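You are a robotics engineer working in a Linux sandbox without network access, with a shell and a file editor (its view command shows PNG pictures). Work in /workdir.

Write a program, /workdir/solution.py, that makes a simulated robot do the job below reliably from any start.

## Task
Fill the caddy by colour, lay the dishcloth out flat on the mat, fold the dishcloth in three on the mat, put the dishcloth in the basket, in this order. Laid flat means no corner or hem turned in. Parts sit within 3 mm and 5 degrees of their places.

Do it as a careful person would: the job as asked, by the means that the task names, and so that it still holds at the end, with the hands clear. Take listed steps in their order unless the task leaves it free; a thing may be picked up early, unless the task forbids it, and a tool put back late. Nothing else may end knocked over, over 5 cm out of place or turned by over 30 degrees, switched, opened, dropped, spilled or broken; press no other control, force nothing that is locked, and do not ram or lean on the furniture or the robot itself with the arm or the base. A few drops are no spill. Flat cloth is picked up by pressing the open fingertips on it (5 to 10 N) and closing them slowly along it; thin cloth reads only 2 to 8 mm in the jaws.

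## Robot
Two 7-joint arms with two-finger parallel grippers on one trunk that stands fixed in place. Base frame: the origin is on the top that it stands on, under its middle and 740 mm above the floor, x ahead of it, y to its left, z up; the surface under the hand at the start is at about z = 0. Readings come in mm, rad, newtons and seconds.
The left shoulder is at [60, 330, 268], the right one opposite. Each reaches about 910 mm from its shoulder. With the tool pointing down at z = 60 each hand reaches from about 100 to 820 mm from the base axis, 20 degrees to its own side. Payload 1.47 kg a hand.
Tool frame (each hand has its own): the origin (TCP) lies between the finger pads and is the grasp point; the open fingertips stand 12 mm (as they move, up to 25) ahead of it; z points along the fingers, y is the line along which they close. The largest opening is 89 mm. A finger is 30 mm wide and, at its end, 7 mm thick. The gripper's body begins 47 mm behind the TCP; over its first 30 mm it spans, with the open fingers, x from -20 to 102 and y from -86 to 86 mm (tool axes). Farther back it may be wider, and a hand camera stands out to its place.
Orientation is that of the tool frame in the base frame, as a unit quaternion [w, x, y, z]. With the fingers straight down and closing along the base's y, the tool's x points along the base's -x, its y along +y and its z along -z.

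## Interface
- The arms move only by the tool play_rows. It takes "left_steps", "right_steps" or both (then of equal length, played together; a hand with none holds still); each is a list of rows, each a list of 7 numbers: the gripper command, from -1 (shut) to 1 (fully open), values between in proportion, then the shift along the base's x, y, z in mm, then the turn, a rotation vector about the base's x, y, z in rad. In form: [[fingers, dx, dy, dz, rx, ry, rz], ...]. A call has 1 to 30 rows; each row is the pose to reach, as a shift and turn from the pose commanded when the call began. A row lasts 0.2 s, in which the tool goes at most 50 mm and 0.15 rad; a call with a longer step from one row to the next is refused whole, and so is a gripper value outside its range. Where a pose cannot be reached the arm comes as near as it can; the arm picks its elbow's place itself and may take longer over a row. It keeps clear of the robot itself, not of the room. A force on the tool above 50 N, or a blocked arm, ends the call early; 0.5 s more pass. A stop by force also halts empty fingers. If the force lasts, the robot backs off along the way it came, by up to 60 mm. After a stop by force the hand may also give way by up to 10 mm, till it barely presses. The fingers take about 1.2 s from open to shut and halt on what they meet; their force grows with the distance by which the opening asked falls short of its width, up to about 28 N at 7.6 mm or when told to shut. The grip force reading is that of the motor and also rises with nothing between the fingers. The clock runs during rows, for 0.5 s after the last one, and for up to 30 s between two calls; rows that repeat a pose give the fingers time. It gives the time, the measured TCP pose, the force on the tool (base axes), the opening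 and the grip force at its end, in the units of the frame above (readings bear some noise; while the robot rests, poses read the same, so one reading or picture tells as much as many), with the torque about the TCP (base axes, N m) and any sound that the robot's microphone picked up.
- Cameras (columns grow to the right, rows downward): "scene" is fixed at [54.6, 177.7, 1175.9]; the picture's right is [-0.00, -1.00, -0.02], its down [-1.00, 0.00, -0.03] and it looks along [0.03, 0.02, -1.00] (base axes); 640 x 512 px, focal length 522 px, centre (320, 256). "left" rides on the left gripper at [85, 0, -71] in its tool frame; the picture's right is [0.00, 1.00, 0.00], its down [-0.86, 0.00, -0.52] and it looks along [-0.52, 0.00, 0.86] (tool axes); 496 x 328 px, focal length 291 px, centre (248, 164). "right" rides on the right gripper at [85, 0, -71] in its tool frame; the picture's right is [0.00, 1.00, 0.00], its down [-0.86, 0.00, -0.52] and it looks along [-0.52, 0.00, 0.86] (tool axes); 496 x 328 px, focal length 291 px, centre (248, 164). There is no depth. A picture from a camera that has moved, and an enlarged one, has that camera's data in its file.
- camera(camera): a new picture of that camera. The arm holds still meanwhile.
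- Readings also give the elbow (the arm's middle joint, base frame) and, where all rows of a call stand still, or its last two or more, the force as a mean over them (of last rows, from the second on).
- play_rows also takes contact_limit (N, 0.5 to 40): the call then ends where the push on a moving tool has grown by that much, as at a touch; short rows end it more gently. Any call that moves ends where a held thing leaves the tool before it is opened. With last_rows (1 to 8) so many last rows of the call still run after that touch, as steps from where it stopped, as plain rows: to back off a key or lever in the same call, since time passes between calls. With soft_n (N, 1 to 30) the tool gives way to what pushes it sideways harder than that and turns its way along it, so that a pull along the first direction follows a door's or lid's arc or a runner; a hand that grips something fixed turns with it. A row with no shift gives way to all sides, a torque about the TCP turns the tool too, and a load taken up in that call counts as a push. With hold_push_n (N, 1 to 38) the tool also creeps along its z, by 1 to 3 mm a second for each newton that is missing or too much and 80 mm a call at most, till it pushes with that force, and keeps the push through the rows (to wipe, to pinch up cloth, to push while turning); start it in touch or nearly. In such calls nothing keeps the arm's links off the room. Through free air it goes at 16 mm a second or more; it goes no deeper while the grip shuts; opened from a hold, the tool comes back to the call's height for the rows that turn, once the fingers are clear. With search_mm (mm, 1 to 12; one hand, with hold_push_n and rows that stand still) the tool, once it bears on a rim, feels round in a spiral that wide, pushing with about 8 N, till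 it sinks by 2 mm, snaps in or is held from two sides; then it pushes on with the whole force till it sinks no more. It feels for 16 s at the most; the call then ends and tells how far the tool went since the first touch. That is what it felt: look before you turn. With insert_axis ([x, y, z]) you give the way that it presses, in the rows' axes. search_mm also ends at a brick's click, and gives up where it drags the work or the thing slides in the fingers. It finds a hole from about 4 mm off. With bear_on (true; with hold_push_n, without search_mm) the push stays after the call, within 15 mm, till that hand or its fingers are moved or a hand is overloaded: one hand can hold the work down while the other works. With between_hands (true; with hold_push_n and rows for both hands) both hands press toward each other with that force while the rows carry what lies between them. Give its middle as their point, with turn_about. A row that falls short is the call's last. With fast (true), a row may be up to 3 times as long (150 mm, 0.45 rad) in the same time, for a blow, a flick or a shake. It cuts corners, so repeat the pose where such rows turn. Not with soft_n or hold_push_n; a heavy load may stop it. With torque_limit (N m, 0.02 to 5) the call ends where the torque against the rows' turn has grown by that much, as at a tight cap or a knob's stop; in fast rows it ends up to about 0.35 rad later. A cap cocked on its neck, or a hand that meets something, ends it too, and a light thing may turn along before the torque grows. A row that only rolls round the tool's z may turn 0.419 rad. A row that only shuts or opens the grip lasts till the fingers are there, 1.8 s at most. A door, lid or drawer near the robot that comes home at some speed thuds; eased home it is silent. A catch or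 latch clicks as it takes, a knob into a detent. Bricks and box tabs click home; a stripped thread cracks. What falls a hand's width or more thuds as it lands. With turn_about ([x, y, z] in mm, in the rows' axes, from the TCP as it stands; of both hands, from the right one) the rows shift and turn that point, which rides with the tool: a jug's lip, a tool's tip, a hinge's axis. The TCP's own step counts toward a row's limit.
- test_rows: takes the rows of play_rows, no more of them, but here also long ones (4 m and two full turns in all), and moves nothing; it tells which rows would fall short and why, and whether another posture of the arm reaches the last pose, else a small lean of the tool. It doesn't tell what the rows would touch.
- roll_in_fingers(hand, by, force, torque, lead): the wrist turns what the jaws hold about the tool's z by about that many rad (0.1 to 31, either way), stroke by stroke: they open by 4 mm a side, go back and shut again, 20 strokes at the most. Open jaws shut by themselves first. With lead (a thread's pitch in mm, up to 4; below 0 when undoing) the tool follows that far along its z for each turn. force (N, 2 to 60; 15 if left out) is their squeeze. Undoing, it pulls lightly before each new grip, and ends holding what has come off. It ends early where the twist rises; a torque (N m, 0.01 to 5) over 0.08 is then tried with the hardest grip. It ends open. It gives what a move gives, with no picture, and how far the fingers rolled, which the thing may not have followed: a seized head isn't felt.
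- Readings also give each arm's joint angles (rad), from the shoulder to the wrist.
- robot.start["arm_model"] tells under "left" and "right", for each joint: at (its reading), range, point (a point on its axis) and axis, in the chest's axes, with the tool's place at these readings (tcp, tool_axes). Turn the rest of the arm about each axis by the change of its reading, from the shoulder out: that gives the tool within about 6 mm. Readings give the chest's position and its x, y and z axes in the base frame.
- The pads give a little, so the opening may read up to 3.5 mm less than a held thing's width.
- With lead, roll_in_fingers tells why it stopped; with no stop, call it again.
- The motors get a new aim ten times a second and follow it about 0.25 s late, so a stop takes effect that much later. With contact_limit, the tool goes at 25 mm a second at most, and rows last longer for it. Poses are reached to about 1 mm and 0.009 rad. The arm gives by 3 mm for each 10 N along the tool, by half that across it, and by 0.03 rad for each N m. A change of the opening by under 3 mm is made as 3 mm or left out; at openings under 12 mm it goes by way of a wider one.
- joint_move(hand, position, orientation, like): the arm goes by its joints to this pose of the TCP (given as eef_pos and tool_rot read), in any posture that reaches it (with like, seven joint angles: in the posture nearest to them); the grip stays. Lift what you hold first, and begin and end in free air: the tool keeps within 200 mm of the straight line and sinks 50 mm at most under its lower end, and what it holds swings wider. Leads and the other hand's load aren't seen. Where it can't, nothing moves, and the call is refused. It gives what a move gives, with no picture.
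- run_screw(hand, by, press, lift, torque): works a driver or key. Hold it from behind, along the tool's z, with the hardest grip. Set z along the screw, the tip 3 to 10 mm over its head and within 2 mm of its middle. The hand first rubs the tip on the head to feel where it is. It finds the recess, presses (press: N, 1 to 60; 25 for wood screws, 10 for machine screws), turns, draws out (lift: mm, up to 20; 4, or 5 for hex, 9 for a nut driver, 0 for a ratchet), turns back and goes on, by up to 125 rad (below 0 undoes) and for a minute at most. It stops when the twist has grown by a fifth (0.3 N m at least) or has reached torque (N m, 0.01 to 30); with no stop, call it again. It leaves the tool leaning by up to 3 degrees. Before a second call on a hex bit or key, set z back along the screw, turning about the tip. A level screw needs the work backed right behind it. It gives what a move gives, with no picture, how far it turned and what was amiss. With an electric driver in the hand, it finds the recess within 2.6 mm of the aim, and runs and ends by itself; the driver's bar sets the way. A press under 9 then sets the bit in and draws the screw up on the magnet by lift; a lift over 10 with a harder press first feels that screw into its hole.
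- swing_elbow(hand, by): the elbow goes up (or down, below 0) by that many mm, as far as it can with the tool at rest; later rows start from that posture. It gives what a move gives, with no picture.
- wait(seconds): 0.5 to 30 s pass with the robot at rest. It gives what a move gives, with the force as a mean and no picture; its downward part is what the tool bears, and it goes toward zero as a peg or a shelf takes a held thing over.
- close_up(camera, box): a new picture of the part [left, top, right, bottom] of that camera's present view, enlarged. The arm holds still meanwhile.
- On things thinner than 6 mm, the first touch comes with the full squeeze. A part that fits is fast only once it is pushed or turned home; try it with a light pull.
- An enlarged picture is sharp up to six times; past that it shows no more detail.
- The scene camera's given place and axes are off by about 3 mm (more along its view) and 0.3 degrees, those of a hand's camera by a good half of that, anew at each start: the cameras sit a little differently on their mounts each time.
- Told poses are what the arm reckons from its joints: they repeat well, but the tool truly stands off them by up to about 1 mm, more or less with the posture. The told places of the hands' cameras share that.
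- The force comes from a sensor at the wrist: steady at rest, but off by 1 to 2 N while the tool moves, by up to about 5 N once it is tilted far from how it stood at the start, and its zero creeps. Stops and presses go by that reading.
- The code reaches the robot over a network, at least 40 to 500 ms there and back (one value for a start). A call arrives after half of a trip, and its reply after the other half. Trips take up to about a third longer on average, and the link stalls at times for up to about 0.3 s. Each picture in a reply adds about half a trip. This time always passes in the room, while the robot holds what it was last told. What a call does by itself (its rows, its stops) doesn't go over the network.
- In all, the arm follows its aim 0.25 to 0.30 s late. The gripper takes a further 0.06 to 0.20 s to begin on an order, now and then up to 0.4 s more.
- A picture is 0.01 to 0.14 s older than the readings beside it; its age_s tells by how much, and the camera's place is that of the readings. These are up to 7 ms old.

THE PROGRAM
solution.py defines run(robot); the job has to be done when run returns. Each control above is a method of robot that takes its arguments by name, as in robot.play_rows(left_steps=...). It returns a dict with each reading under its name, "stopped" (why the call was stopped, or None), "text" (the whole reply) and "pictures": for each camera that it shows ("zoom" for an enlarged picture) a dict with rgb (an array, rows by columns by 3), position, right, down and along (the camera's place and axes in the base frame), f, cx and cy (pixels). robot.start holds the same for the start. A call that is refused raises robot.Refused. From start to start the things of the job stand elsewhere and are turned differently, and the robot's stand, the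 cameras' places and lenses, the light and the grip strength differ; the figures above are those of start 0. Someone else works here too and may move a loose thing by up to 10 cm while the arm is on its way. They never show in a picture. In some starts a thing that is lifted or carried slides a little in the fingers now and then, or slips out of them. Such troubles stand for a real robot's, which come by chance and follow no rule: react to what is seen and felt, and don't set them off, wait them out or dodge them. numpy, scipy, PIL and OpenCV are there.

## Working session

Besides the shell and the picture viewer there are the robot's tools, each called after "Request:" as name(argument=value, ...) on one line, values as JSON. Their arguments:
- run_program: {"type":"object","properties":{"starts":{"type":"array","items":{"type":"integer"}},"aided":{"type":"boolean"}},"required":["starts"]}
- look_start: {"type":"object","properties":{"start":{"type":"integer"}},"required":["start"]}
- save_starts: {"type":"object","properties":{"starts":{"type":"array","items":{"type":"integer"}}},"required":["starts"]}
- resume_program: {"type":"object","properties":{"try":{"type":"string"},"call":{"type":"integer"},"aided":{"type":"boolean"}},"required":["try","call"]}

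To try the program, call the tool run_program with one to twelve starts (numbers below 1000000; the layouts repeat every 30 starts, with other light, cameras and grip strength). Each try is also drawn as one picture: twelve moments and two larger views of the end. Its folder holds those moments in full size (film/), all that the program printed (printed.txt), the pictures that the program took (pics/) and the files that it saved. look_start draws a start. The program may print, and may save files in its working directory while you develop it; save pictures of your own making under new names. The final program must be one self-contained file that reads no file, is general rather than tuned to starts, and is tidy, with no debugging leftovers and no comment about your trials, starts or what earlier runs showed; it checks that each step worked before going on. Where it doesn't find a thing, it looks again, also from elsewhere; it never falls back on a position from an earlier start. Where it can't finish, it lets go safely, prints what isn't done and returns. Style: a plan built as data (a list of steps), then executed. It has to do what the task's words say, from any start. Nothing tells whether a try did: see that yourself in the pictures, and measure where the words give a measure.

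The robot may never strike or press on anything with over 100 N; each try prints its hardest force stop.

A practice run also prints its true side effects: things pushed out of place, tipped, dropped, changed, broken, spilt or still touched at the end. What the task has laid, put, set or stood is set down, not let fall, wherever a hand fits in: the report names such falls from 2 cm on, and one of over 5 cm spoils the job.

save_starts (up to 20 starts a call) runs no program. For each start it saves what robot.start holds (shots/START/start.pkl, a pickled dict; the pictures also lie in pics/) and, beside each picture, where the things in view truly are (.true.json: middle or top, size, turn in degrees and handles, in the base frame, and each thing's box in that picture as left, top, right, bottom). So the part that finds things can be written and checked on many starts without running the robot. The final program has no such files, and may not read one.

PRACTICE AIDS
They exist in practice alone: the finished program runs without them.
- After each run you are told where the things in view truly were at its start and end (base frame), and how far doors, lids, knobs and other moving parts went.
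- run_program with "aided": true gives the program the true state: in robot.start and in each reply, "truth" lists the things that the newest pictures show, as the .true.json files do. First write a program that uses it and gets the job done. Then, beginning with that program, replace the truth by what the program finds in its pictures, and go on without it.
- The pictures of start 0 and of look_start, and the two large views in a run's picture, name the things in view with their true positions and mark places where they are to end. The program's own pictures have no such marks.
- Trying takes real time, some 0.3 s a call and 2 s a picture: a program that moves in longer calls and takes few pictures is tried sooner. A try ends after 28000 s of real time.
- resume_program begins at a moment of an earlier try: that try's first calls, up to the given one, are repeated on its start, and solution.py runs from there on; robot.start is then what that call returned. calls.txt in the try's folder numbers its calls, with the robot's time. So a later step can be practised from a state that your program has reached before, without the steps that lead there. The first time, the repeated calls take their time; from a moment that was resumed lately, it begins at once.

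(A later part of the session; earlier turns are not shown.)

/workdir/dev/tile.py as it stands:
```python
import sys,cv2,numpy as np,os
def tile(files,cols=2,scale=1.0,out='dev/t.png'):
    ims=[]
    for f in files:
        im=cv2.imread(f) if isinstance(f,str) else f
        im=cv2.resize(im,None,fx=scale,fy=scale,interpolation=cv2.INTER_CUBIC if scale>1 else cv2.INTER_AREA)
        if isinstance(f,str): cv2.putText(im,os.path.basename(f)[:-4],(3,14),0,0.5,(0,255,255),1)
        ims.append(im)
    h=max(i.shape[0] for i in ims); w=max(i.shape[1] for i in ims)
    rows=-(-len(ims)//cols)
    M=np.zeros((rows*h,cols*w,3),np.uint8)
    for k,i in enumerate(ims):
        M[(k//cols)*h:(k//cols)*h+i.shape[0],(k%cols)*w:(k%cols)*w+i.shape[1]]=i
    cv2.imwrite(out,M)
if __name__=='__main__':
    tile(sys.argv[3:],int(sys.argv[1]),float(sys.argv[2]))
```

Request:
run_program(starts=[1,5,12,10,14,26], aided=true)

```text
start 1: the program ran to its end; ended at 256 s after 96 calls; force stops 0; side effects: none; picture: runs/048_start1/film.png
truly, at the start (base frame, mm): mint tin middle [225.0, -135.0, 36.0], turned 129.0 degrees; assam tin middle [433.0, -124.0, 36.0], turned 53.0 degrees; rooibos tin middle [91.0, -122.0, 36.0], turned 154.0 degrees; camomile tin middle [355.0, -127.0, 36.0], turned 84.0 degrees; jasmine tin middle [290.0, -114.0, 36.0], turned 96.0 degrees; dishcloth middle [280.0, 585.0, 23.0], its own corners [[148.0, 512.0, 9.0], [396.0, 528.0, 13.0], [411.0, 660.0, 9.0], [159.0, 660.0, 9.0]], 32% lying open; mat top [280.0, 180.0, 3.0], turned 90.0 degrees; cloth basket top [254.0, 589.0, 8.0], turned 87.0 degrees; basket middle [254.0, 589.0, 21.0], turned 87.0 degrees; tea caddy middle [295.0, -225.0, 14.0], turned 90.0 degrees
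truly, at the end (base frame, mm): mint tin middle [225.0, -135.0, 36.0], turned 129.0 degrees; assam tin middle [433.0, -124.0, 36.0], turned 53.0 degrees; rooibos tin middle [91.0, -122.0, 36.0], turned 154.0 degrees; camomile tin middle [355.0, -127.0, 36.0], turned 84.0 degrees; jasmine tin middle [290.0, -114.0, 36.0], turned 96.0 degrees; dishcloth middle [250.0, 588.0, 13.0], its own corners [[400.0, 667.0, 11.0], [388.0, 519.0, 13.0], [123.0, 521.0, 11.0], [113.0, 641.0, 34.0]], 36% lying open; mat top [280.0, 180.0, 3.0], turned 90.0 degrees; cloth basket top [254.0, 588.0, 8.0], turned 87.0 degrees; tea caddy middle [295.0, -225.0, 14.0], turned 90.0 degrees; basket middle [254.0, 588.0, 21.0], turned 87.0 degrees
Done: find the mat
19 ([110, 192, 208, 307, 410, 418, 2191], 0.62) [[211, 343, 4], [185, -60, 4], [364, 64, 4], [294, 393, 4]] [404 218 336  97] open 0.62 top 37.0
43 ([292, 299, 301, 413, 415, 422, 647], 0.99) [[453, 418, 4], [455, -1, 8], [177, -15, 20], [163, 398, 13]] [419 279 413 291] open 1.0 top 20.0
Done: lay the dishcloth out flat
61 ([303, 310, 312, 136, 144, 150, 838], 0.35) [[460, 162, 16], [448, 14, 8], [156, 12, 12], [171, 138, 28]] [149 292 128 290] open 0.37 top 31.0
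Done: fold the dishcloth in three
72 ([265, 271, 272, 132, 146, 150, 582], 0.31) [[521, 139, -15], [517, -13, -18], [235, -30, 11], [243, 97, 27]] [152 284 128 284] open 0.36 top 31.0
81 scooped 4.4 [528.6  60. ] 5
96 B ([291, 303, 306, 128, 142, 145, 949], 0.33) [[400, 667, 11], [388, 519, 13], [123, 521, 11], [113, 641, 34]] [148 265 123 289] open 0.36 top 37.0
Done: put the dishcloth in the basket

start 5: the program ran to its end; ended at 245 s after 98 calls; force stops 0; side effects: none; picture: runs/048_start5/film.png
truly, at the start (base frame, mm): mint tin middle [222.0, -122.0, 36.0], turned 128.0 degrees; assam tin middle [435.0, -123.0, 36.0], turned 44.0 degrees; rooibos tin middle [113.0, -135.0, 36.0], turned 165.0 degrees; camomile tin middle [361.0, -123.0, 36.0], turned 69.0 degrees; jasmine tin middle [288.0, -120.0, 36.0], turned 89.0 degrees; dishcloth middle [225.0, 587.0, 23.0], its own corners [[100.0, 503.0, 9.0], [345.0, 540.0, 13.0], [349.0, 674.0, 9.0], [98.0, 652.0, 9.0]], 32% lying open; mat top [280.0, 180.0, 3.0], turned 90.0 degrees; cloth basket top [198.0, 589.0, 8.0], turned 92.0 degrees; basket middle [198.0, 589.0, 21.0], turned 92.0 degrees; tea caddy middle [295.0, -225.0, 14.0], turned 90.0 degrees
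truly, at the end (base frame, mm): mint tin middle [222.0, -122.0, 36.0], turned 128.0 degrees; assam tin middle [435.0, -123.0, 36.0], turned 44.0 degrees; rooibos tin middle [113.0, -135.0, 36.0], turned 165.0 degrees; camomile tin middle [361.0, -123.0, 36.0], turned 69.0 degrees; jasmine tin middle [288.0, -120.0, 36.0], turned 89.0 degrees; dishcloth middle [194.0, 586.0, 12.0], its own corners [[334.0, 675.0, 12.0], [342.0, 528.0, 11.0], [52.0, 506.0, 16.0], [49.0, 621.0, 27.0]], 37% lying open; mat top [280.0, 180.0, 3.0], turned 90.0 degrees; cloth basket top [199.0, 585.0, 8.0], turned 92.0 degrees; tea caddy middle [295.0, -225.0, 14.0], turned 90.0 degrees; basket middle [199.0, 585.0, 21.0], turned 92.0 degrees
Done: find the mat
20 ([106, 203, 246, 143, 399, 412, 655], 0.62) [[185, 355, 4], [185, -52, 4], [381, 44, 4], [209, 412, 4]] [407 218 406  62] open 0.64 top 41.0
44 ([293, 298, 304, 408, 415, 421, 725], 0.98) [[444, 419, 4], [450, 0, 6], [167, -15, 16], [155, 395, 13]] [419 284 410 290] open 1.0 top 18.0
Done: lay the dishcloth out flat
62 ([304, 308, 311, 144, 148, 151, 702], 0.36) [[444, 163, 23], [455, 17, 6], [166, -4, 12], [158, 123, 26]] [147 290 128 289] open 0.38 top 26.0
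Done: fold the dishcloth in three
74 ([267, 275, 281, 142, 148, 154, 722], 0.33) [[510, 136, 1], [518, -9, -29], [254, -59, 10], [230, 67, 24]] [148 272 129 289] open 0.37 top 24.0
83 scooped 3.5 [523.7  61.3] 9
98 B ([298, 303, 306, 141, 144, 146, 656], 0.35) [[334, 675, 12], [342, 528, 11], [52, 506, 16], [49, 621, 27]] [147 291 116 290] open 0.37 top 34.0
Done: put the dishcloth in the basket

start 12: the program ran to its end; ended at 509 s after 193 calls; force stops 0; side effects: none; picture: runs/048_start12/film.png
truly, at the start (base frame, mm): mint tin middle [222.0, -116.0, 36.0], turned 128.0 degrees; assam tin middle [433.0, -128.0, 36.0], turned 52.0 degrees; rooibos tin middle [121.0, -127.0, 36.0], turned 158.0 degrees; camomile tin middle [363.0, -128.0, 36.0], turned 76.0 degrees; jasmine tin middle [288.0, -135.0, 36.0], turned 96.0 degrees; dishcloth middle [200.0, 603.0, 23.0], its own corners [[88.0, 502.0, 9.0], [326.0, 573.0, 13.0], [311.0, 706.0, 9.0], [65.0, 649.0, 9.0]], 32% lying open; mat top [280.0, 180.0, 3.0], turned 90.0 degrees; cloth basket top [173.0, 601.0, 8.0], turned 100.0 degrees; basket middle [173.0, 601.0, 21.0], turned 100.0 degrees; tea caddy middle [295.0, -225.0, 14.0], turned 90.0 degrees
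truly, at the end (base frame, mm): mint tin middle [222.0, -116.0, 36.0], turned 130.0 degrees; assam tin middle [433.0, -128.0, 36.0], turned 52.0 degrees; rooibos tin middle [121.0, -127.0, 36.0], turned 158.0 degrees; camomile tin middle [363.0, -128.0, 36.0], turned 76.0 degrees; jasmine tin middle [288.0, -135.0, 36.0], turned 96.0 degrees; dishcloth middle [299.0, 209.0, 5.0], its own corners [[438.0, 336.0, 4.0], [452.0, 22.0, 4.0], [171.0, 5.0, 21.0], [154.0, 330.0, 17.0]], 87% lying open; mat top [280.0, 180.0, 3.0], turned 90.0 degrees; cloth basket top [173.0, 600.0, 8.0], turned 100.0 degrees; basket middle [173.0, 600.0, 21.0], turned 100.0 degrees
Done: find the mat
20 ([84, 173, 207, 254, 396, 402, 3118], 0.54) [[180, 346, 4], [177, -67, 8], [337, 109, 4], [211, 404, 4]] [413 238 321  66] open 0.56 top 44.0
45 ([331, 338, 341, 251, 258, 268, 565], 0.69) [[552, 83, -58], [179, 103, 28], [170, 312, 21], [513, 312, -70]] [383 209 355 233] open 0.76 top 28.0
70 ([63, 258, 271, 332, 339, 387, 1571], 0.72) [[247, 409, 4], [167, 45, 16], [411, -5, 4], [429, 264, 6]] [373 249 270 233] open 0.75 top 32.0
95 ([282, 291, 297, 325, 331, 335, 681], 0.77) [[437, 295, 5], [452, 51, 4], [165, 21, 19], [142, 278, 7]] [244 289 258 295] open 0.8 top 26.0
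120 ([245, 289, 303, 334, 361, 367, 1105], 0.82) [[220, 286, 10], [177, 32, 17], [458, 27, 4], [428, 346, 11]] [258 281 320 216] open 0.85 top 38.0
144 ([287, 293, 300, 354, 362, 367, 636], 0.85) [[446, 331, 5], [452, 23, 4], [168, 9, 19], [151, 331, 6]] [308 285 323 295] open 0.88 top 19.0
169 ([280, 292, 301, 353, 361, 368, 800], 0.83) [[168, 322, 26], [177, 12, 18], [453, 2, 4], [432, 324, 8]] [310 277 323 265] open 0.87 top 26.0
193 ([278, 289, 296, 358, 363, 366, 679], 0.83) [[438, 336, 4], [452, 22, 4], [171, 5, 21], [154, 330, 17]] [314 282 325 284] open 0.87 top 23.0
Not done: lay the dishcloth out flat
Not done: fold the dishcloth in three
Not done: put the dishcloth in the basket

start 10: the program ran to its end; ended at 263 s after 108 calls; force stops 0; side effects: none; picture: runs/048_start10/film.png
truly, at the start (base frame, mm): mint tin middle [222.0, -125.0, 36.0], turned 125.0 degrees; assam tin middle [443.0, -120.0, 36.0], turned 44.0 degrees; rooibos tin middle [120.0, -130.0, 36.0], turned 172.0 degrees; camomile tin middle [377.0, -120.0, 36.0], turned 80.0 degrees; jasmine tin middle [302.0, -130.0, 36.0], turned 90.0 degrees; dishcloth middle [197.0, 582.0, 23.0], its own corners [[89.0, 478.0, 9.0], [324.0, 556.0, 13.0], [305.0, 689.0, 9.0], [61.0, 624.0, 9.0]], 32% lying open; cloth basket top [171.0, 579.0, 8.0], turned 102.0 degrees; basket middle [171.0, 579.0, 21.0], turned 102.0 degrees; tea caddy middle [295.0, -225.0, 14.0], turned 90.0 degrees
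truly, at the end (base frame, mm): mint tin middle [222.0, -125.0, 36.0], turned 125.0 degrees; assam tin middle [443.0, -120.0, 36.0], turned 44.0 degrees; rooibos tin middle [120.0, -130.0, 36.0], turned 172.0 degrees; camomile tin middle [377.0, -120.0, 36.0], turned 80.0 degrees; jasmine tin middle [302.0, -130.0, 36.0], turned 90.0 degrees; dishcloth middle [171.0, 572.0, 13.0], its own corners [[302.0, 684.0, 9.0], [294.0, 576.0, 9.0], [61.0, 480.0, 11.0], [28.0, 598.0, 35.0]], 35% lying open; mat top [280.0, 180.0, 3.0], turned 90.0 degrees; cloth basket top [171.0, 579.0, 8.0], turned 102.0 degrees; tea caddy middle [295.0, -225.0, 14.0], turned 90.0 degrees; basket middle [171.0, 579.0, 21.0], turned 102.0 degrees
Done: find the mat
20 ([77, 199, 247, 133, 365, 406, 844], 0.58) [[194, 352, 5], [189, -65, 4], [383, 54, 4], [169, 401, 4]] [417 228 408  55] open 0.61 top 38.0
44 ([289, 296, 301, 410, 413, 418, 659], 0.97) [[451, 419, 4], [456, -2, 6], [177, -15, 21], [164, 398, 17]] [421 280 413 288] open 1.0 top 21.0
Done: lay the dishcloth out flat
62 ([298, 307, 308, 136, 146, 153, 637], 0.35) [[457, 168, 12], [449, 15, 6], [156, 13, 11], [169, 144, 26]] [153 293 132 289] open 0.37 top 31.0
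Done: fold the dishcloth in three
73 ([275, 284, 286, 134, 148, 152, 585], 0.32) [[509, 147, -2], [515, -7, -4], [224, -29, 10], [226, 104, 26]] [154 292 134 288] open 0.37 top 32.0
84 ([263, 272, 274, 134, 147, 153, 568], 0.31) [[518, 144, -7], [522, -9, -16], [238, -36, 10], [238, 97, 26]] [153 286 134 286] open 0.36 top 32.0
93 scooped 4.0 [528.   67.7] 7
108 B ([292, 303, 306, 128, 132, 143, 652], 0.32) [[302, 684, 9], [294, 576, 9], [61, 480, 11], [28, 598, 35]] [108 252 125 288] open 0.35 top 35.0
Done: put the dishcloth in the basket

start 14: the program ran to its end; ended at 239 s after 100 calls; force stops 0; side effects: none; picture: runs/048_start14/film.png
truly, at the start (base frame, mm): mint tin middle [222.0, -125.0, 36.0], turned 125.0 degrees; assam tin middle [446.0, -120.0, 36.0], turned 46.0 degrees; rooibos tin middle [125.0, -138.0, 36.0], turned 153.0 degrees; camomile tin middle [359.0, -140.0, 36.0], turned 70.0 degrees; jasmine tin middle [295.0, -125.0, 36.0], turned 101.0 degrees; dishcloth middle [201.0, 572.0, 23.0], its own corners [[64.0, 510.0, 9.0], [312.0, 506.0, 13.0], [338.0, 637.0, 9.0], [87.0, 657.0, 9.0]], 32% lying open; cloth basket top [175.0, 578.0, 8.0], turned 82.0 degrees; basket middle [175.0, 578.0, 21.0], turned 82.0 degrees; tea caddy middle [295.0, -225.0, 14.0], turned 90.0 degrees
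truly, at the end (base frame, mm): mint tin middle [222.0, -125.0, 36.0], turned 125.0 degrees; assam tin middle [446.0, -120.0, 36.0], turned 46.0 degrees; rooibos tin middle [125.0, -138.0, 36.0], turned 153.0 degrees; camomile tin middle [359.0, -140.0, 36.0], turned 70.0 degrees; jasmine tin middle [295.0, -125.0, 36.0], turned 101.0 degrees; dishcloth middle [173.0, 582.0, 14.0], its own corners [[332.0, 639.0, 9.0], [292.0, 535.0, 9.0], [32.0, 533.0, 12.0], [47.0, 671.0, 28.0]], 35% lying open; mat top [280.0, 180.0, 3.0], turned 90.0 degrees; cloth basket top [175.0, 578.0, 8.0], turned 82.0 degrees; tea caddy middle [295.0, -225.0, 14.0], turned 90.0 degrees; basket middle [175.0, 578.0, 21.0], turned 82.0 degrees
Done: find the mat
20 ([91, 170, 204, 287, 392, 408, 3120], 0.56) [[192, 339, 4], [180, -78, 4], [334, 101, 4], [222, 400, 4]] [417 236 319  68] open 0.59 top 39.0
44 ([290, 297, 301, 411, 415, 418, 667], 0.98) [[447, 416, 4], [454, -3, 11], [178, -19, 20], [158, 395, 14]] [419 277 415 290] open 1.0 top 20.0
Done: lay the dishcloth out flat
63 ([298, 307, 309, 146, 157, 164, 665], 0.38) [[449, 185, 4], [459, 24, 12], [169, -4, 10], [163, 139, 31]] [162 291 145 291] open 0.39 top 31.0
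Done: fold the dishcloth in three
75 ([266, 278, 281, 143, 158, 164, 664], 0.34) [[506, 160, 1], [526, 0, -17], [243, -45, 7], [226, 96, 32]] [162 288 144 289] open 0.38 top 32.0
85 scooped 4.1 [522.2  79.7] 11
100 B ([295, 297, 300, 133, 141, 146, 667], 0.33) [[332, 639, 9], [292, 535, 9], [32, 533, 12], [47, 671, 28]] [111 260 140 287] open 0.35 top 41.0
Done: put the dishcloth in the basket

start 26: the program ran to its end; ended at 580 s after 229 calls; force stops 0; side effects: none; picture: runs/048_start26/film.png
truly, at the start (base frame, mm): mint tin middle [222.0, -125.0, 36.0], turned 125.0 degrees; assam tin middle [434.0, -124.0, 36.0], turned 44.0 degrees; rooibos tin middle [105.0, -114.0, 36.0], turned 144.0 degrees; camomile tin middle [364.0, -125.0, 36.0], turned 80.0 degrees; jasmine tin middle [290.0, -140.0, 36.0], turned 95.0 degrees; dishcloth middle [297.0, 609.0, 23.0], its own corners [[190.0, 504.0, 9.0], [424.0, 585.0, 13.0], [404.0, 717.0, 9.0], [161.0, 650.0, 9.0]], 32% lying open; mat top [280.0, 180.0, 3.0], turned 90.0 degrees; cloth basket top [271.0, 606.0, 8.0], turned 102.0 degrees; basket middle [271.0, 606.0, 21.0], turned 102.0 degrees; tea caddy middle [295.0, -225.0, 14.0], turned 90.0 degrees
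truly, at the end (base frame, mm): mint tin middle [222.0, -125.0, 36.0], turned 125.0 degrees; assam tin middle [434.0, -124.0, 36.0], turned 44.0 degrees; rooibos tin middle [105.0, -114.0, 36.0], turned 144.0 degrees; camomile tin middle [364.0, -125.0, 36.0], turned 80.0 degrees; jasmine tin middle [290.0, -140.0, 36.0], turned 95.0 degrees; dishcloth middle [267.0, 609.0, 17.0], its own corners [[402.0, 700.0, 9.0], [399.0, 637.0, 9.0], [157.0, 509.0, 20.0], [122.0, 652.0, 14.0]], 34% lying open; mat top [280.0, 180.0, 3.0], turned 90.0 degrees; cloth basket top [271.0, 600.0, 8.0], turned 102.0 degrees; tea caddy middle [295.0, -225.0, 14.0], turned 90.0 degrees; basket middle [271.0, 600.0, 21.0], turned 102.0 degrees
Done: find the mat
20 ([113, 191, 243, 117, 396, 418, 631], 0.6) [[281, 336, 4], [178, -68, 7], [388, 44, 4], [223, 413, 4]] [417 238 404  96] open 0.61 top 29.0
35 missed left 0.0 [ 368.7  268.7   21.1 -242.1   -0.1   -0.2]
53 ([144, 196, 265, 99, 406, 413, 889], 0.67) [[293, 481, 1], [423, 87, 4], [187, -18, 11], [305, 370, 6]] [415 258 406 112] open 0.7 top 20.0
56 B ([87, 151, 197, 102, 248, 278, 812], 0.34) [[293, 481, 1], [423, 87, 4], [187, -18, 11], [305, 370, 6]] [415 258 406 112] open 0.7 top 20.0
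72 ([49, 133, 168, 183, 361, 407, 1486], 0.41) [[368, 271, 4], [195, -77, 2], [197, -45, 4], [305, 182, 6]] [389  32 251 109] open 0.42 top 31.0
96 ([112, 197, 280, 90, 360, 419, 613], 0.65) [[168, 424, 20], [312, 59, 4], [253, -75, 3], [416, 303, 4]] [393 146 412 276] open 0.66 top 28.0
119 ([255, 262, 270, 409, 413, 416, 756], 0.87) [[434, 427, 4], [456, 12, 4], [205, -19, 9], [193, 398, 5]] [416 253 417 243] open 0.9 top 20.0
142 ([288, 295, 303, 408, 415, 421, 896], 0.97) [[163, 394, 18], [181, -9, 24], [455, -31, 4], [449, 390, 4]] [403 276 421 286] open 1.0 top 24.0
165 ([287, 296, 302, 411, 416, 421, 750], 0.98) [[450, 418, 4], [454, 0, 4], [177, -15, 20], [161, 398, 13]] [418 278 413 290] open 1.0 top 20.0
Done: lay the dishcloth out flat
183 ([295, 305, 311, 141, 146, 153, 679], 0.35) [[450, 160, 4], [445, 16, 4], [155, 14, 10], [165, 152, 19]] [144 290 139 286] open 0.37 top 31.0
Done: fold the dishcloth in three
194 ([276, 283, 285, 139, 149, 154, 671], 0.33) [[488, 144, 1], [506, -8, 0], [222, -24, 9], [222, 113, 20]] [153 285 137 268] open 0.37 top 30.0
205 ([263, 270, 273, 141, 149, 156, 641], 0.32) [[499, 141, 1], [512, -9, -17], [236, -32, 10], [234, 105, 20]] [152 278 137 268] open 0.37 top 31.0
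214 scooped 4.1 [527.6  65.7] 6
229 B ([299, 310, 311, 124, 129, 144, 803], 0.32) [[402, 700, 9], [399, 637, 9], [157, 509, 20], [122, 652, 14]] [ 63 274 147 284] open 0.34 top 35.0
Done: put the dishcloth in the basket
```

```bash
cd /workdir; for s in 1 5 10 14 26; do ls runs/048_start$s/*survey_basket_l.png | tail -1; done > /tmp/l; python3 dev/tile.py 3 1.1 $(cat /tmp/l); cp dev/t.png dev/t2.png; ALL=1 COLS=8 python3 dev/tp1.py runs/048_start12/*survey_mat_r.pkl runs/048_start26/*survey_mat_r.pkl;  grep -n "pairs\|span\|corner \[\|missed" runs/048_start12/log.txt | cut -c1-170
```

```text
18
9:  8  21.0 corner [324. 572.] [327. 573.]
22: 20  56.5 pairs [(42, array([167., -64.]), array([336., 107.])), (44, array([336., 107.]), array([211., 403.])), (72, array([336., 107.]), array([130., 348.]))]
25: 22  60.0 corner [167. -64.] [164. -66.]
33: 29  78.2 corner [336. 107.] [338. 111.]
45: 37  97.7 span 221.82963036333726
58: 45 121.1 pairs [(60, array([163.,  67.]), array([479.,  60.])), (119, array([479.,  60.]), array([479., 317.])), (132, array([479.,  60.]), array([165., 311.]))]
61: 47 125.5 corner [163.  67.] [161.  69.]
69: 54 148.4 corner [479.  60.] [479.  56.]
81: 62 169.4 span 293.3290819054613
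94: 70 191.4 pairs [(10, array([408.,  -3.]), array([434., 340.])), (55, array([408.,  -3.]), array([248., 406.])), (89, array([167.,  25.]), array([408.,  -3.]))]
97: 72 194.4 corner [408.  -3.] [410.  -7.]
105: 79 211.0 corner [434. 340.] [434. 341.]
117: 87 233.8 span 316.85865798531194
130: 95 255.9 pairs [(57, array([446.,  48.]), array([425., 377.])), (109, array([446.,  48.]), array([142., 345.])), (109, array([163.,  17.]), array([425., 377.]))]
133: 97 258.9 corner [446.  48.] [448.  45.]
141:104 275.3 corner [425. 377.] [423. 381.]
153:112 298.0 span 308.794018770897
166:120 320.2 pairs [(11, array([454.,  29.]), array([430., 392.])), (97, array([177.,  21.]), array([454.,  29.])), (98, array([161.,  34.]), array([454.,  29.]))]
169:122 323.6 corner [454.  29.] [457.  24.]
177:129 344.8 corner [430. 392.] [427. 397.]
189:137 363.2 span 344.2360099097314
200:144 382.3 pairs [(8, array([449.,  25.]), array([441., 379.])), (36, array([162.,   9.]), array([449.,  25.])), (105, array([162.,   9.]), array([441., 379.]))]
203:146 385.5 corner [449.  25.] [451.  19.]
211:153 402.1 corner [441. 379.] [442. 385.]
223:161 420.8 span 338.8645394687218
236:169 442.9 pairs [(11, array([450.,   5.]), array([435., 371.])), (49, array([175.,   4.]), array([450.,   5.])), (52, array([162.,  16.]), array([450.,   5.]))]
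239:171 446.1 corner [450.   5.] [452.   0.]
247:178 467.1 corner [435. 371.] [432. 374.]
259:186 490.1 span 349.0644900208013
```

View /workdir/dev/t2.png

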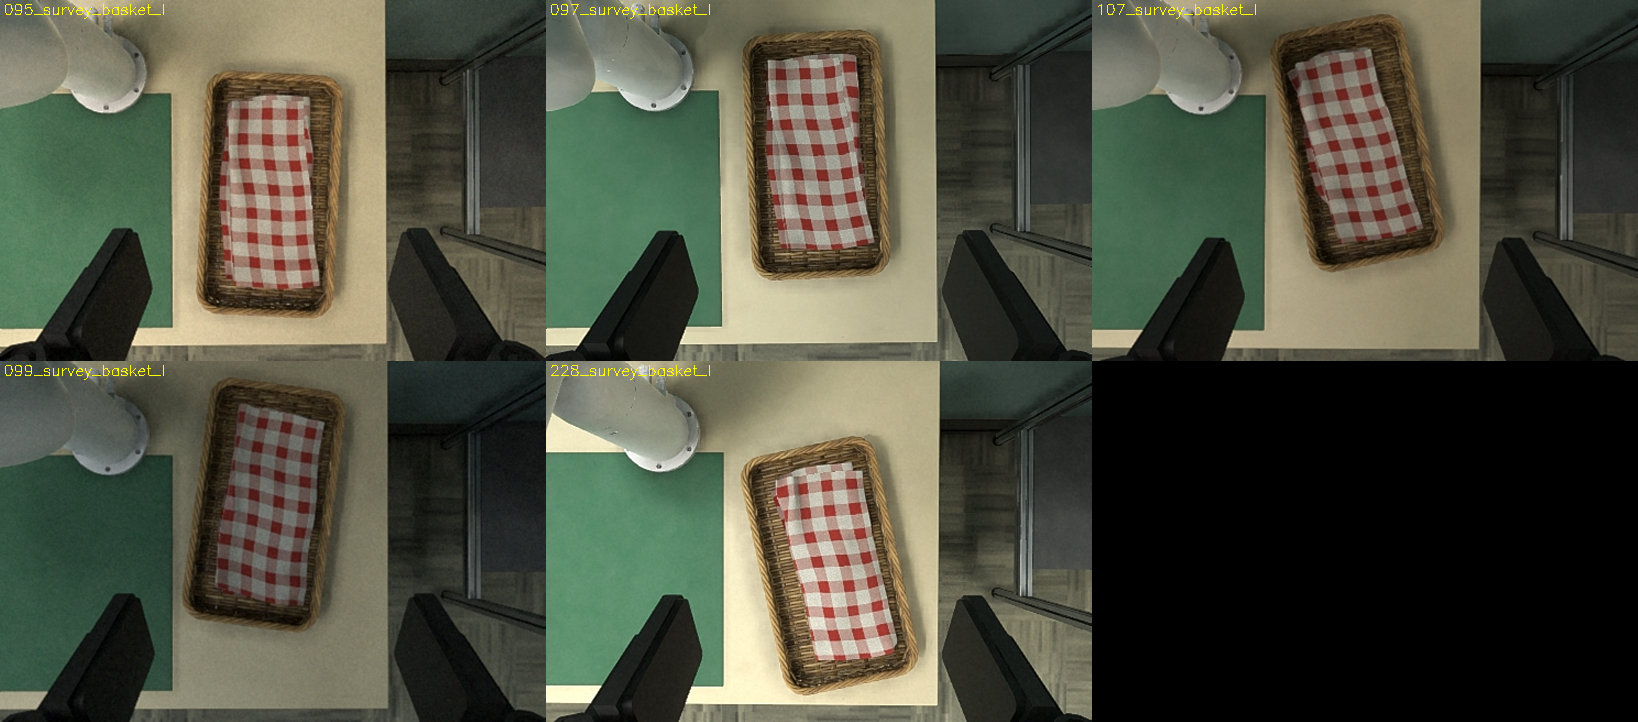

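View /workdir/dev/t.png

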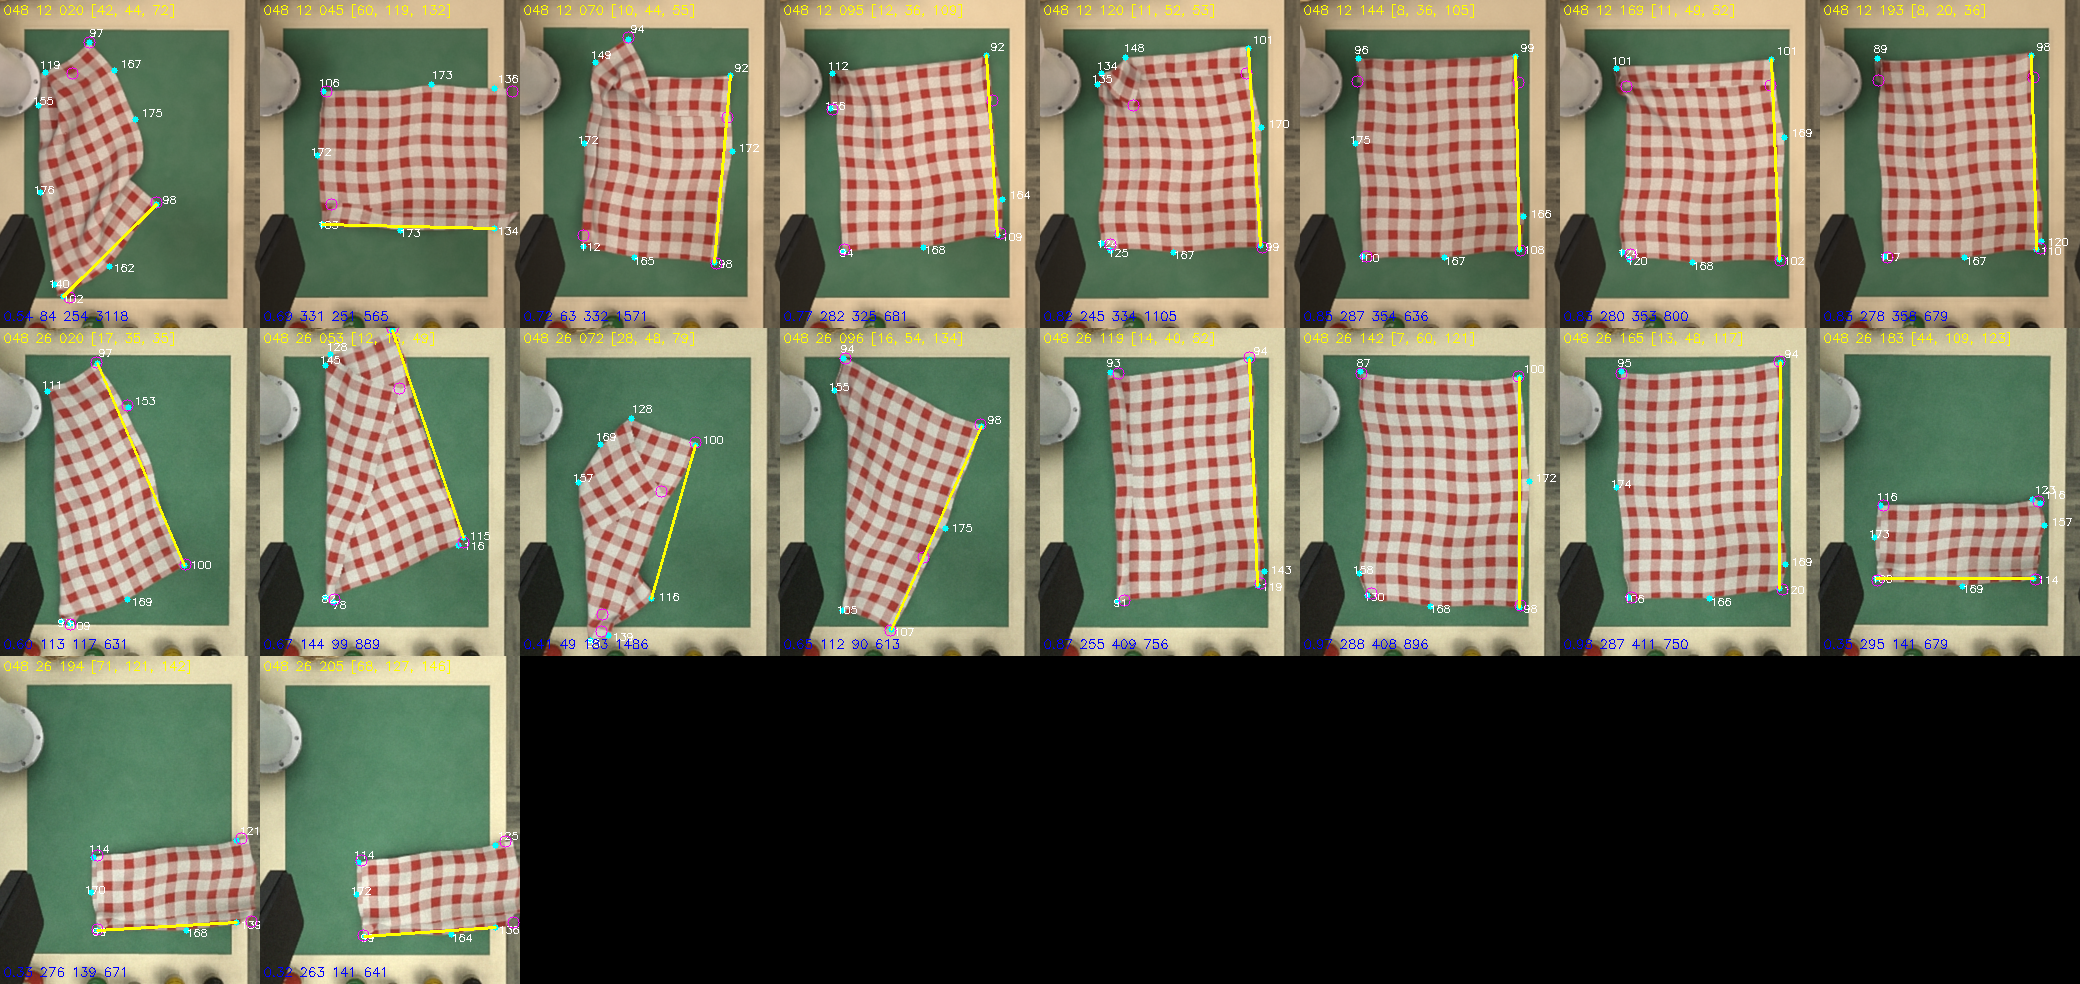

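```bash
cd /workdir; sed -n 22,75p runs/048_start26/log.txt | cut -c1-175; python3 dev/tile.py 4 0.9 $(ls runs/048_start26/*pinch_corner*.png | head -4) $(ls runs/048_start1/*pinch_corner*.png | head -4) 
```

```text
 20  57.6 pairs [(17, array([387.,  41.]), array([225., 412.])), (35, array([160., -62.]), array([387.,  41.])), (35, array([178., -66.]), array([387.,  41.]))]
 21  61.2 move right [363.3  50.6 150.2 -65.3   0.1   0.2] F [0.2 0.2 0.1] gap 46.4 q 0.60 0.11 0.31 2.07 -0.04 0.96 -1.07
 22  61.2 pic 022_pinch_corner_r [[281, 336, 4], [178, -68, 7], [388, 44, 4], [223, 413, 4]] [417 238 404  96] open 0.61 top 29.0
 22  61.2 corner [387.  41.] [389.  43.]
 23  63.0 move right [368.9  47.8  60.9 -62.4  -0.2  -0. ] F [0.4 0.1 0.1] gap 46.4 q 0.60 0.28 0.29 2.15 -0.12 0.73 -1.08
 24  65.8 move right [370.4  47.5  14.4 -62.4  -0.2  -0. ] F [0.  0.2 0.1] gap 46.4 q 0.61 0.38 0.27 2.16 -0.17 0.62 -1.05
 25  67.3 jaws right [369.9  47.7   3.2 -62.4  -0.2  -0. ] F [-0.2 -0.3  1.9] gap 46.4 {'hold_push_n': 7}
 26  71.2 jaws right [369.5  48.2   4.4 -62.5   0.   -0.2] F [-2.5 -0.5  6.7] gap 2.3 {'hold_push_n': 7}
 27  72.9 move right [369.7  47.5  19.4 -62.7   0.2  -0.1] F [ 0.3  0.2 -0.2] gap 2.3 q 0.61 0.37 0.27 2.17 -0.17 0.63 -1.04
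 28  75.9 move right [547.6 -65.9  59.8 -55.7  -0.3   0. ] F [-0.2  0.7  0. ] gap 2.3 q 0.30 0.46 0.21 1.86 -0.13 0.83 -1.59
 29  79.7 move left [ 363.7  269.4  149.9 -244.1   -2.5    0.8] F [ 0.  -0.5  0.1] gap 45.5 q 0.49 -0.47 -0.28 2.62 -0.15 1.02 -0.79
 30  79.7 pic 030_pinch_corner_l [[271, 303, 4], [303, -108, 1], [555, -76, 60], [375, 288, 4]] [412 261 410 105] open 0.64 top 73.0
 30  79.7 corner [371.9 293.6] [375. 286.]
 31  81.5 move left [ 369.9  268.4   60.8 -242.3   -0.1    0.1] F [ 0.1 -0.2  0.4] gap 45.5 q 0.49 -0.27 -0.31 2.77 -0.14 0.63 -0.79
 32  84.2 move left [ 369.2  268.7   13.6 -242.3   -0.1    0.1] F [-0.2 -0.3  0.2] gap 45.5 q 0.51 -0.09 -0.33 2.80 -0.07 0.43 -0.84
 33  85.8 jaws left [ 369.4  268.8    4.4 -242.3   -0.1   -0.1] F [0.2 0.2 4.1] gap 45.5 {'hold_push_n': 7}
 34  89.2 jaws left [ 369.   268.6    4.8 -242.1   -0.2   -0.3] F [-2.5 -0.3  6.9] gap 0.0 {'hold_push_n': 7}
 35  90.9 move left [ 368.7  268.7   21.1 -242.1   -0.1   -0.2] F [-0.2 -0.5  0.1] gap 0.0 q 0.50 -0.12 -0.33 2.80 -0.08 0.46 -0.83
 35  90.9 missed left 0.0 [ 368.7  268.7   21.1 -242.1   -0.1   -0.2]
 36  92.9 jaws left [ 368.7  268.7   21.  -242.1   -0.1   -0.2] F [-0.3 -0.5  0. ] gap 29.9 
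 37  94.1 move left [ 368.7  268.7  100.4 -242.1   -0.    -0.3] F [ 0.  -0.4  0.3] gap 29.9 q 0.47 -0.39 -0.28 2.73 -0.14 0.79 -0.78
 38  95.2 move left [ 367.   262.9  150.9 -244.2   -1.1    0.3] F [-0.1 -0.3  0.2] gap 48.7 q 0.48 -0.47 -0.25 2.63 -0.13 1.00 -0.79
 39  95.2 pic 039_pinch_corner_l [[271, 303, 4], [303, -108, 1], [555, -76, 60], [375, 288, 4]] [412 261 410 105] open 0.65 top 73.0
 39  95.2 corner [375. 286.] [375. 286.]
 40  97.2 move left [ 362.5  267.5   60.1 -249.8   -0.3    0.5] F [-0.1 -0.5  0.1] gap 48.7 q 0.49 -0.29 -0.30 2.79 -0.15 0.64 -0.90
 41  99.9 move left [ 362.7  267.    14.8 -249.6   -0.2   -0.1] F [ 0.1 -0.4  0.3] gap 48.7 q 0.52 -0.12 -0.33 2.82 -0.08 0.44 -0.95
 42 101.5 jaws left [ 362.6  267.1    5.1 -249.8   -0.4   -0.2] F [-0.5  0.   4.1] gap 49.3 {'hold_push_n': 7}
 43 110.0 jaws left [ 362.9  266.3    7.7 -249.8   -0.1   -0.6] F [-1.4 -0.2  7.8] gap 7.5 {'hold_push_n': 7}
 44 111.6 move left [ 362.1  267.    23.9 -249.6    0.    -0.6] F [-0.2 -0.6 -0.1] gap 2.3 q 0.50 -0.16 -0.33 2.82 -0.09 0.47 -0.95
 45 113.0 move left [ 362.6  266.7   83.5 -249.6    0.    -0.6] F [-0.2 -0.5 -0.2] gap 2.3 q 0.47 -0.36 -0.29 2.77 -0.14 0.73 -0.91
 45 113.0 move right [547.1 -65.7 120.  -55.7  -0.3   0. ] F [ 0.2  0.  -0.3] gap 2.3 q 0.29 0.37 0.23 1.81 -0.10 0.97 -1.60
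 46 116.0 move left [ 446.9  375.4  329.6 -270.     0.2    0.3] F [-0.2 -0.4 -0.2] gap 2.3 q 0.46 -0.34 -0.47 1.98 -0.16 1.47 -1.54
 46 116.0 move right [447.    4.3 330.5 -90.1   0.2  -0.1] F [ 0.2  0.3 -0.1] gap 2.3 q 0.45 0.13 0.29 1.53 -0.04 1.49 -0.83
 47 119.4 STOP stopped in row 13 (right hand): the force on the tool changed by as much as was asked; the commanded pose now 
 47 119.4 move right [446.6 -39.1 329.4 -90.1   0.1  -0.1] F [ 0.3  1.6 -0.4] gap 2.3 q 0.39 0.02 0.26 1.65 -0.01 1.47 -0.92
 47 119.4 span 405.57680190914226
 48 125.6 move left [ 193.6  392.4   24.3 -270.2  -21.1   -9.7] F [-0.2 -1.3  0.2] gap 2.3 q 0.15 -0.45 -0.69 2.97 -0.34 0.98 -1.75
 48 125.6 move right [194.8 -13.2  24.4 -90.    0.2  -0.1] F [0.5 0.9 0. ] gap 2.3 q 0.66 -0.05 0.52 2.70 0.04 0.48 -0.43
 49 128.1 jaws left [ 194.   392.4   24.4 -270.2  -20.9   -9.8] F [-0.2 -0.5  0.2] gap 60.3 
 49 128.1 jaws right [195.1 -13.1  24.3 -90.    0.1  -0.1] F [0.3 0.1 0.2] gap 60.3 
 50 129.3 move left [ 193.5  393.   104.4 -270.1  -28.1  -13. ] F [-0.3 -0.4  0.6] gap 60.3 q 0.17 -0.55 -0.62 2.77 -0.23 1.39 -1.75
 50 129.3 move right [194.  -13.5 104.1 -90.    0.2   0. ] F [ 0.5 -0.1 -0.2] gap 60.3 q 0.70 -0.31 0.48 2.63 0.19 0.79 -0.55
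 51 134.1 move left [ 380.8  559.2  219.7 -140.2   -0.     0.1] F [-0.2 -0.6  0. ] gap 60.3 q -0.24 -0.28 -0.35 2.26 -0.11 1.14 0.17
 52 136.7 move right [321.3 157.5 413.9 -89.9   0.1  31. ] F [ 0.5  0.5 -0.1] gap 88.7 q 0.67 -0.12 0.27 1.76 0.39 1.08 -0.74
 53 136.7 pic 053_survey_mat_r [[293, 481, 1], [423, 87, 4], [187, -18, 11], [305, 370, 6]] [415 258 406 112] open 0.7 top 20.0
 53 136.7 ([144, 196, 265, 99, 406, 413, 889], 0.67) [[293, 481, 1], [423, 87, 4], [187, -18, 11], [305, 370, 6]] [415 258 406 112] open 0.7 top 20.0
 54 141.1 move right [ 399.1 -481.   349.8  -59.9   -0.1    0.5] F [ 0.   0.4 -0.1] gap 88.7 q 0.42 -0.46 -0.64 1.96 -0.26 1.57 -2.26
 55 146.2 move left [252.8 591.  393.8  -0.1 -30.9   0.1] F [ 0.  -0.4  0.4] gap 88.7 q -0.52 -0.13 -0.10 1.66 -0.36 2.04 2.42
 56 146.2 pic 056_survey_basket_l [[293, 481, 1], [423, 87, 4], [187, -18, 11], [305, 370, 6]] [415 258 406 112] open 0.7 top 20.0
 56 146.2 B ([87, 151, 197, 102, 248, 278, 812], 0.34) [[293, 481, 1], [423, 87, 4], [187, -18, 11], [305, 370, 6]] [415 258 406 112] open 0.7 top 20.0
 57 151.6 move left [ 361.1  217.9  150.4 -125.6   -0.3    0.4] F [-0.4 -0.2  0.4] gap 45.5 q 0.21 -0.45 0.15 2.62 0.07 0.97 1.25
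 58 151.6 pic 058_pinch_corner_l [[293, 481, 1], [423, 87, 4], [187, -18, 11], [305, 370, 6]] [415 258 406 112] open 0.7 top 20.0
 58 151.6 corner [381. 204.] [426.  90.]
 59 153.5 move left [ 405.4  104.4  149.6 -125.6   -0.1    0.1] F [-0.1 -0.8  0.1] gap 45.5 q 0.26 -0.13 0.31 2.34 0.05 0.93 1.49
```

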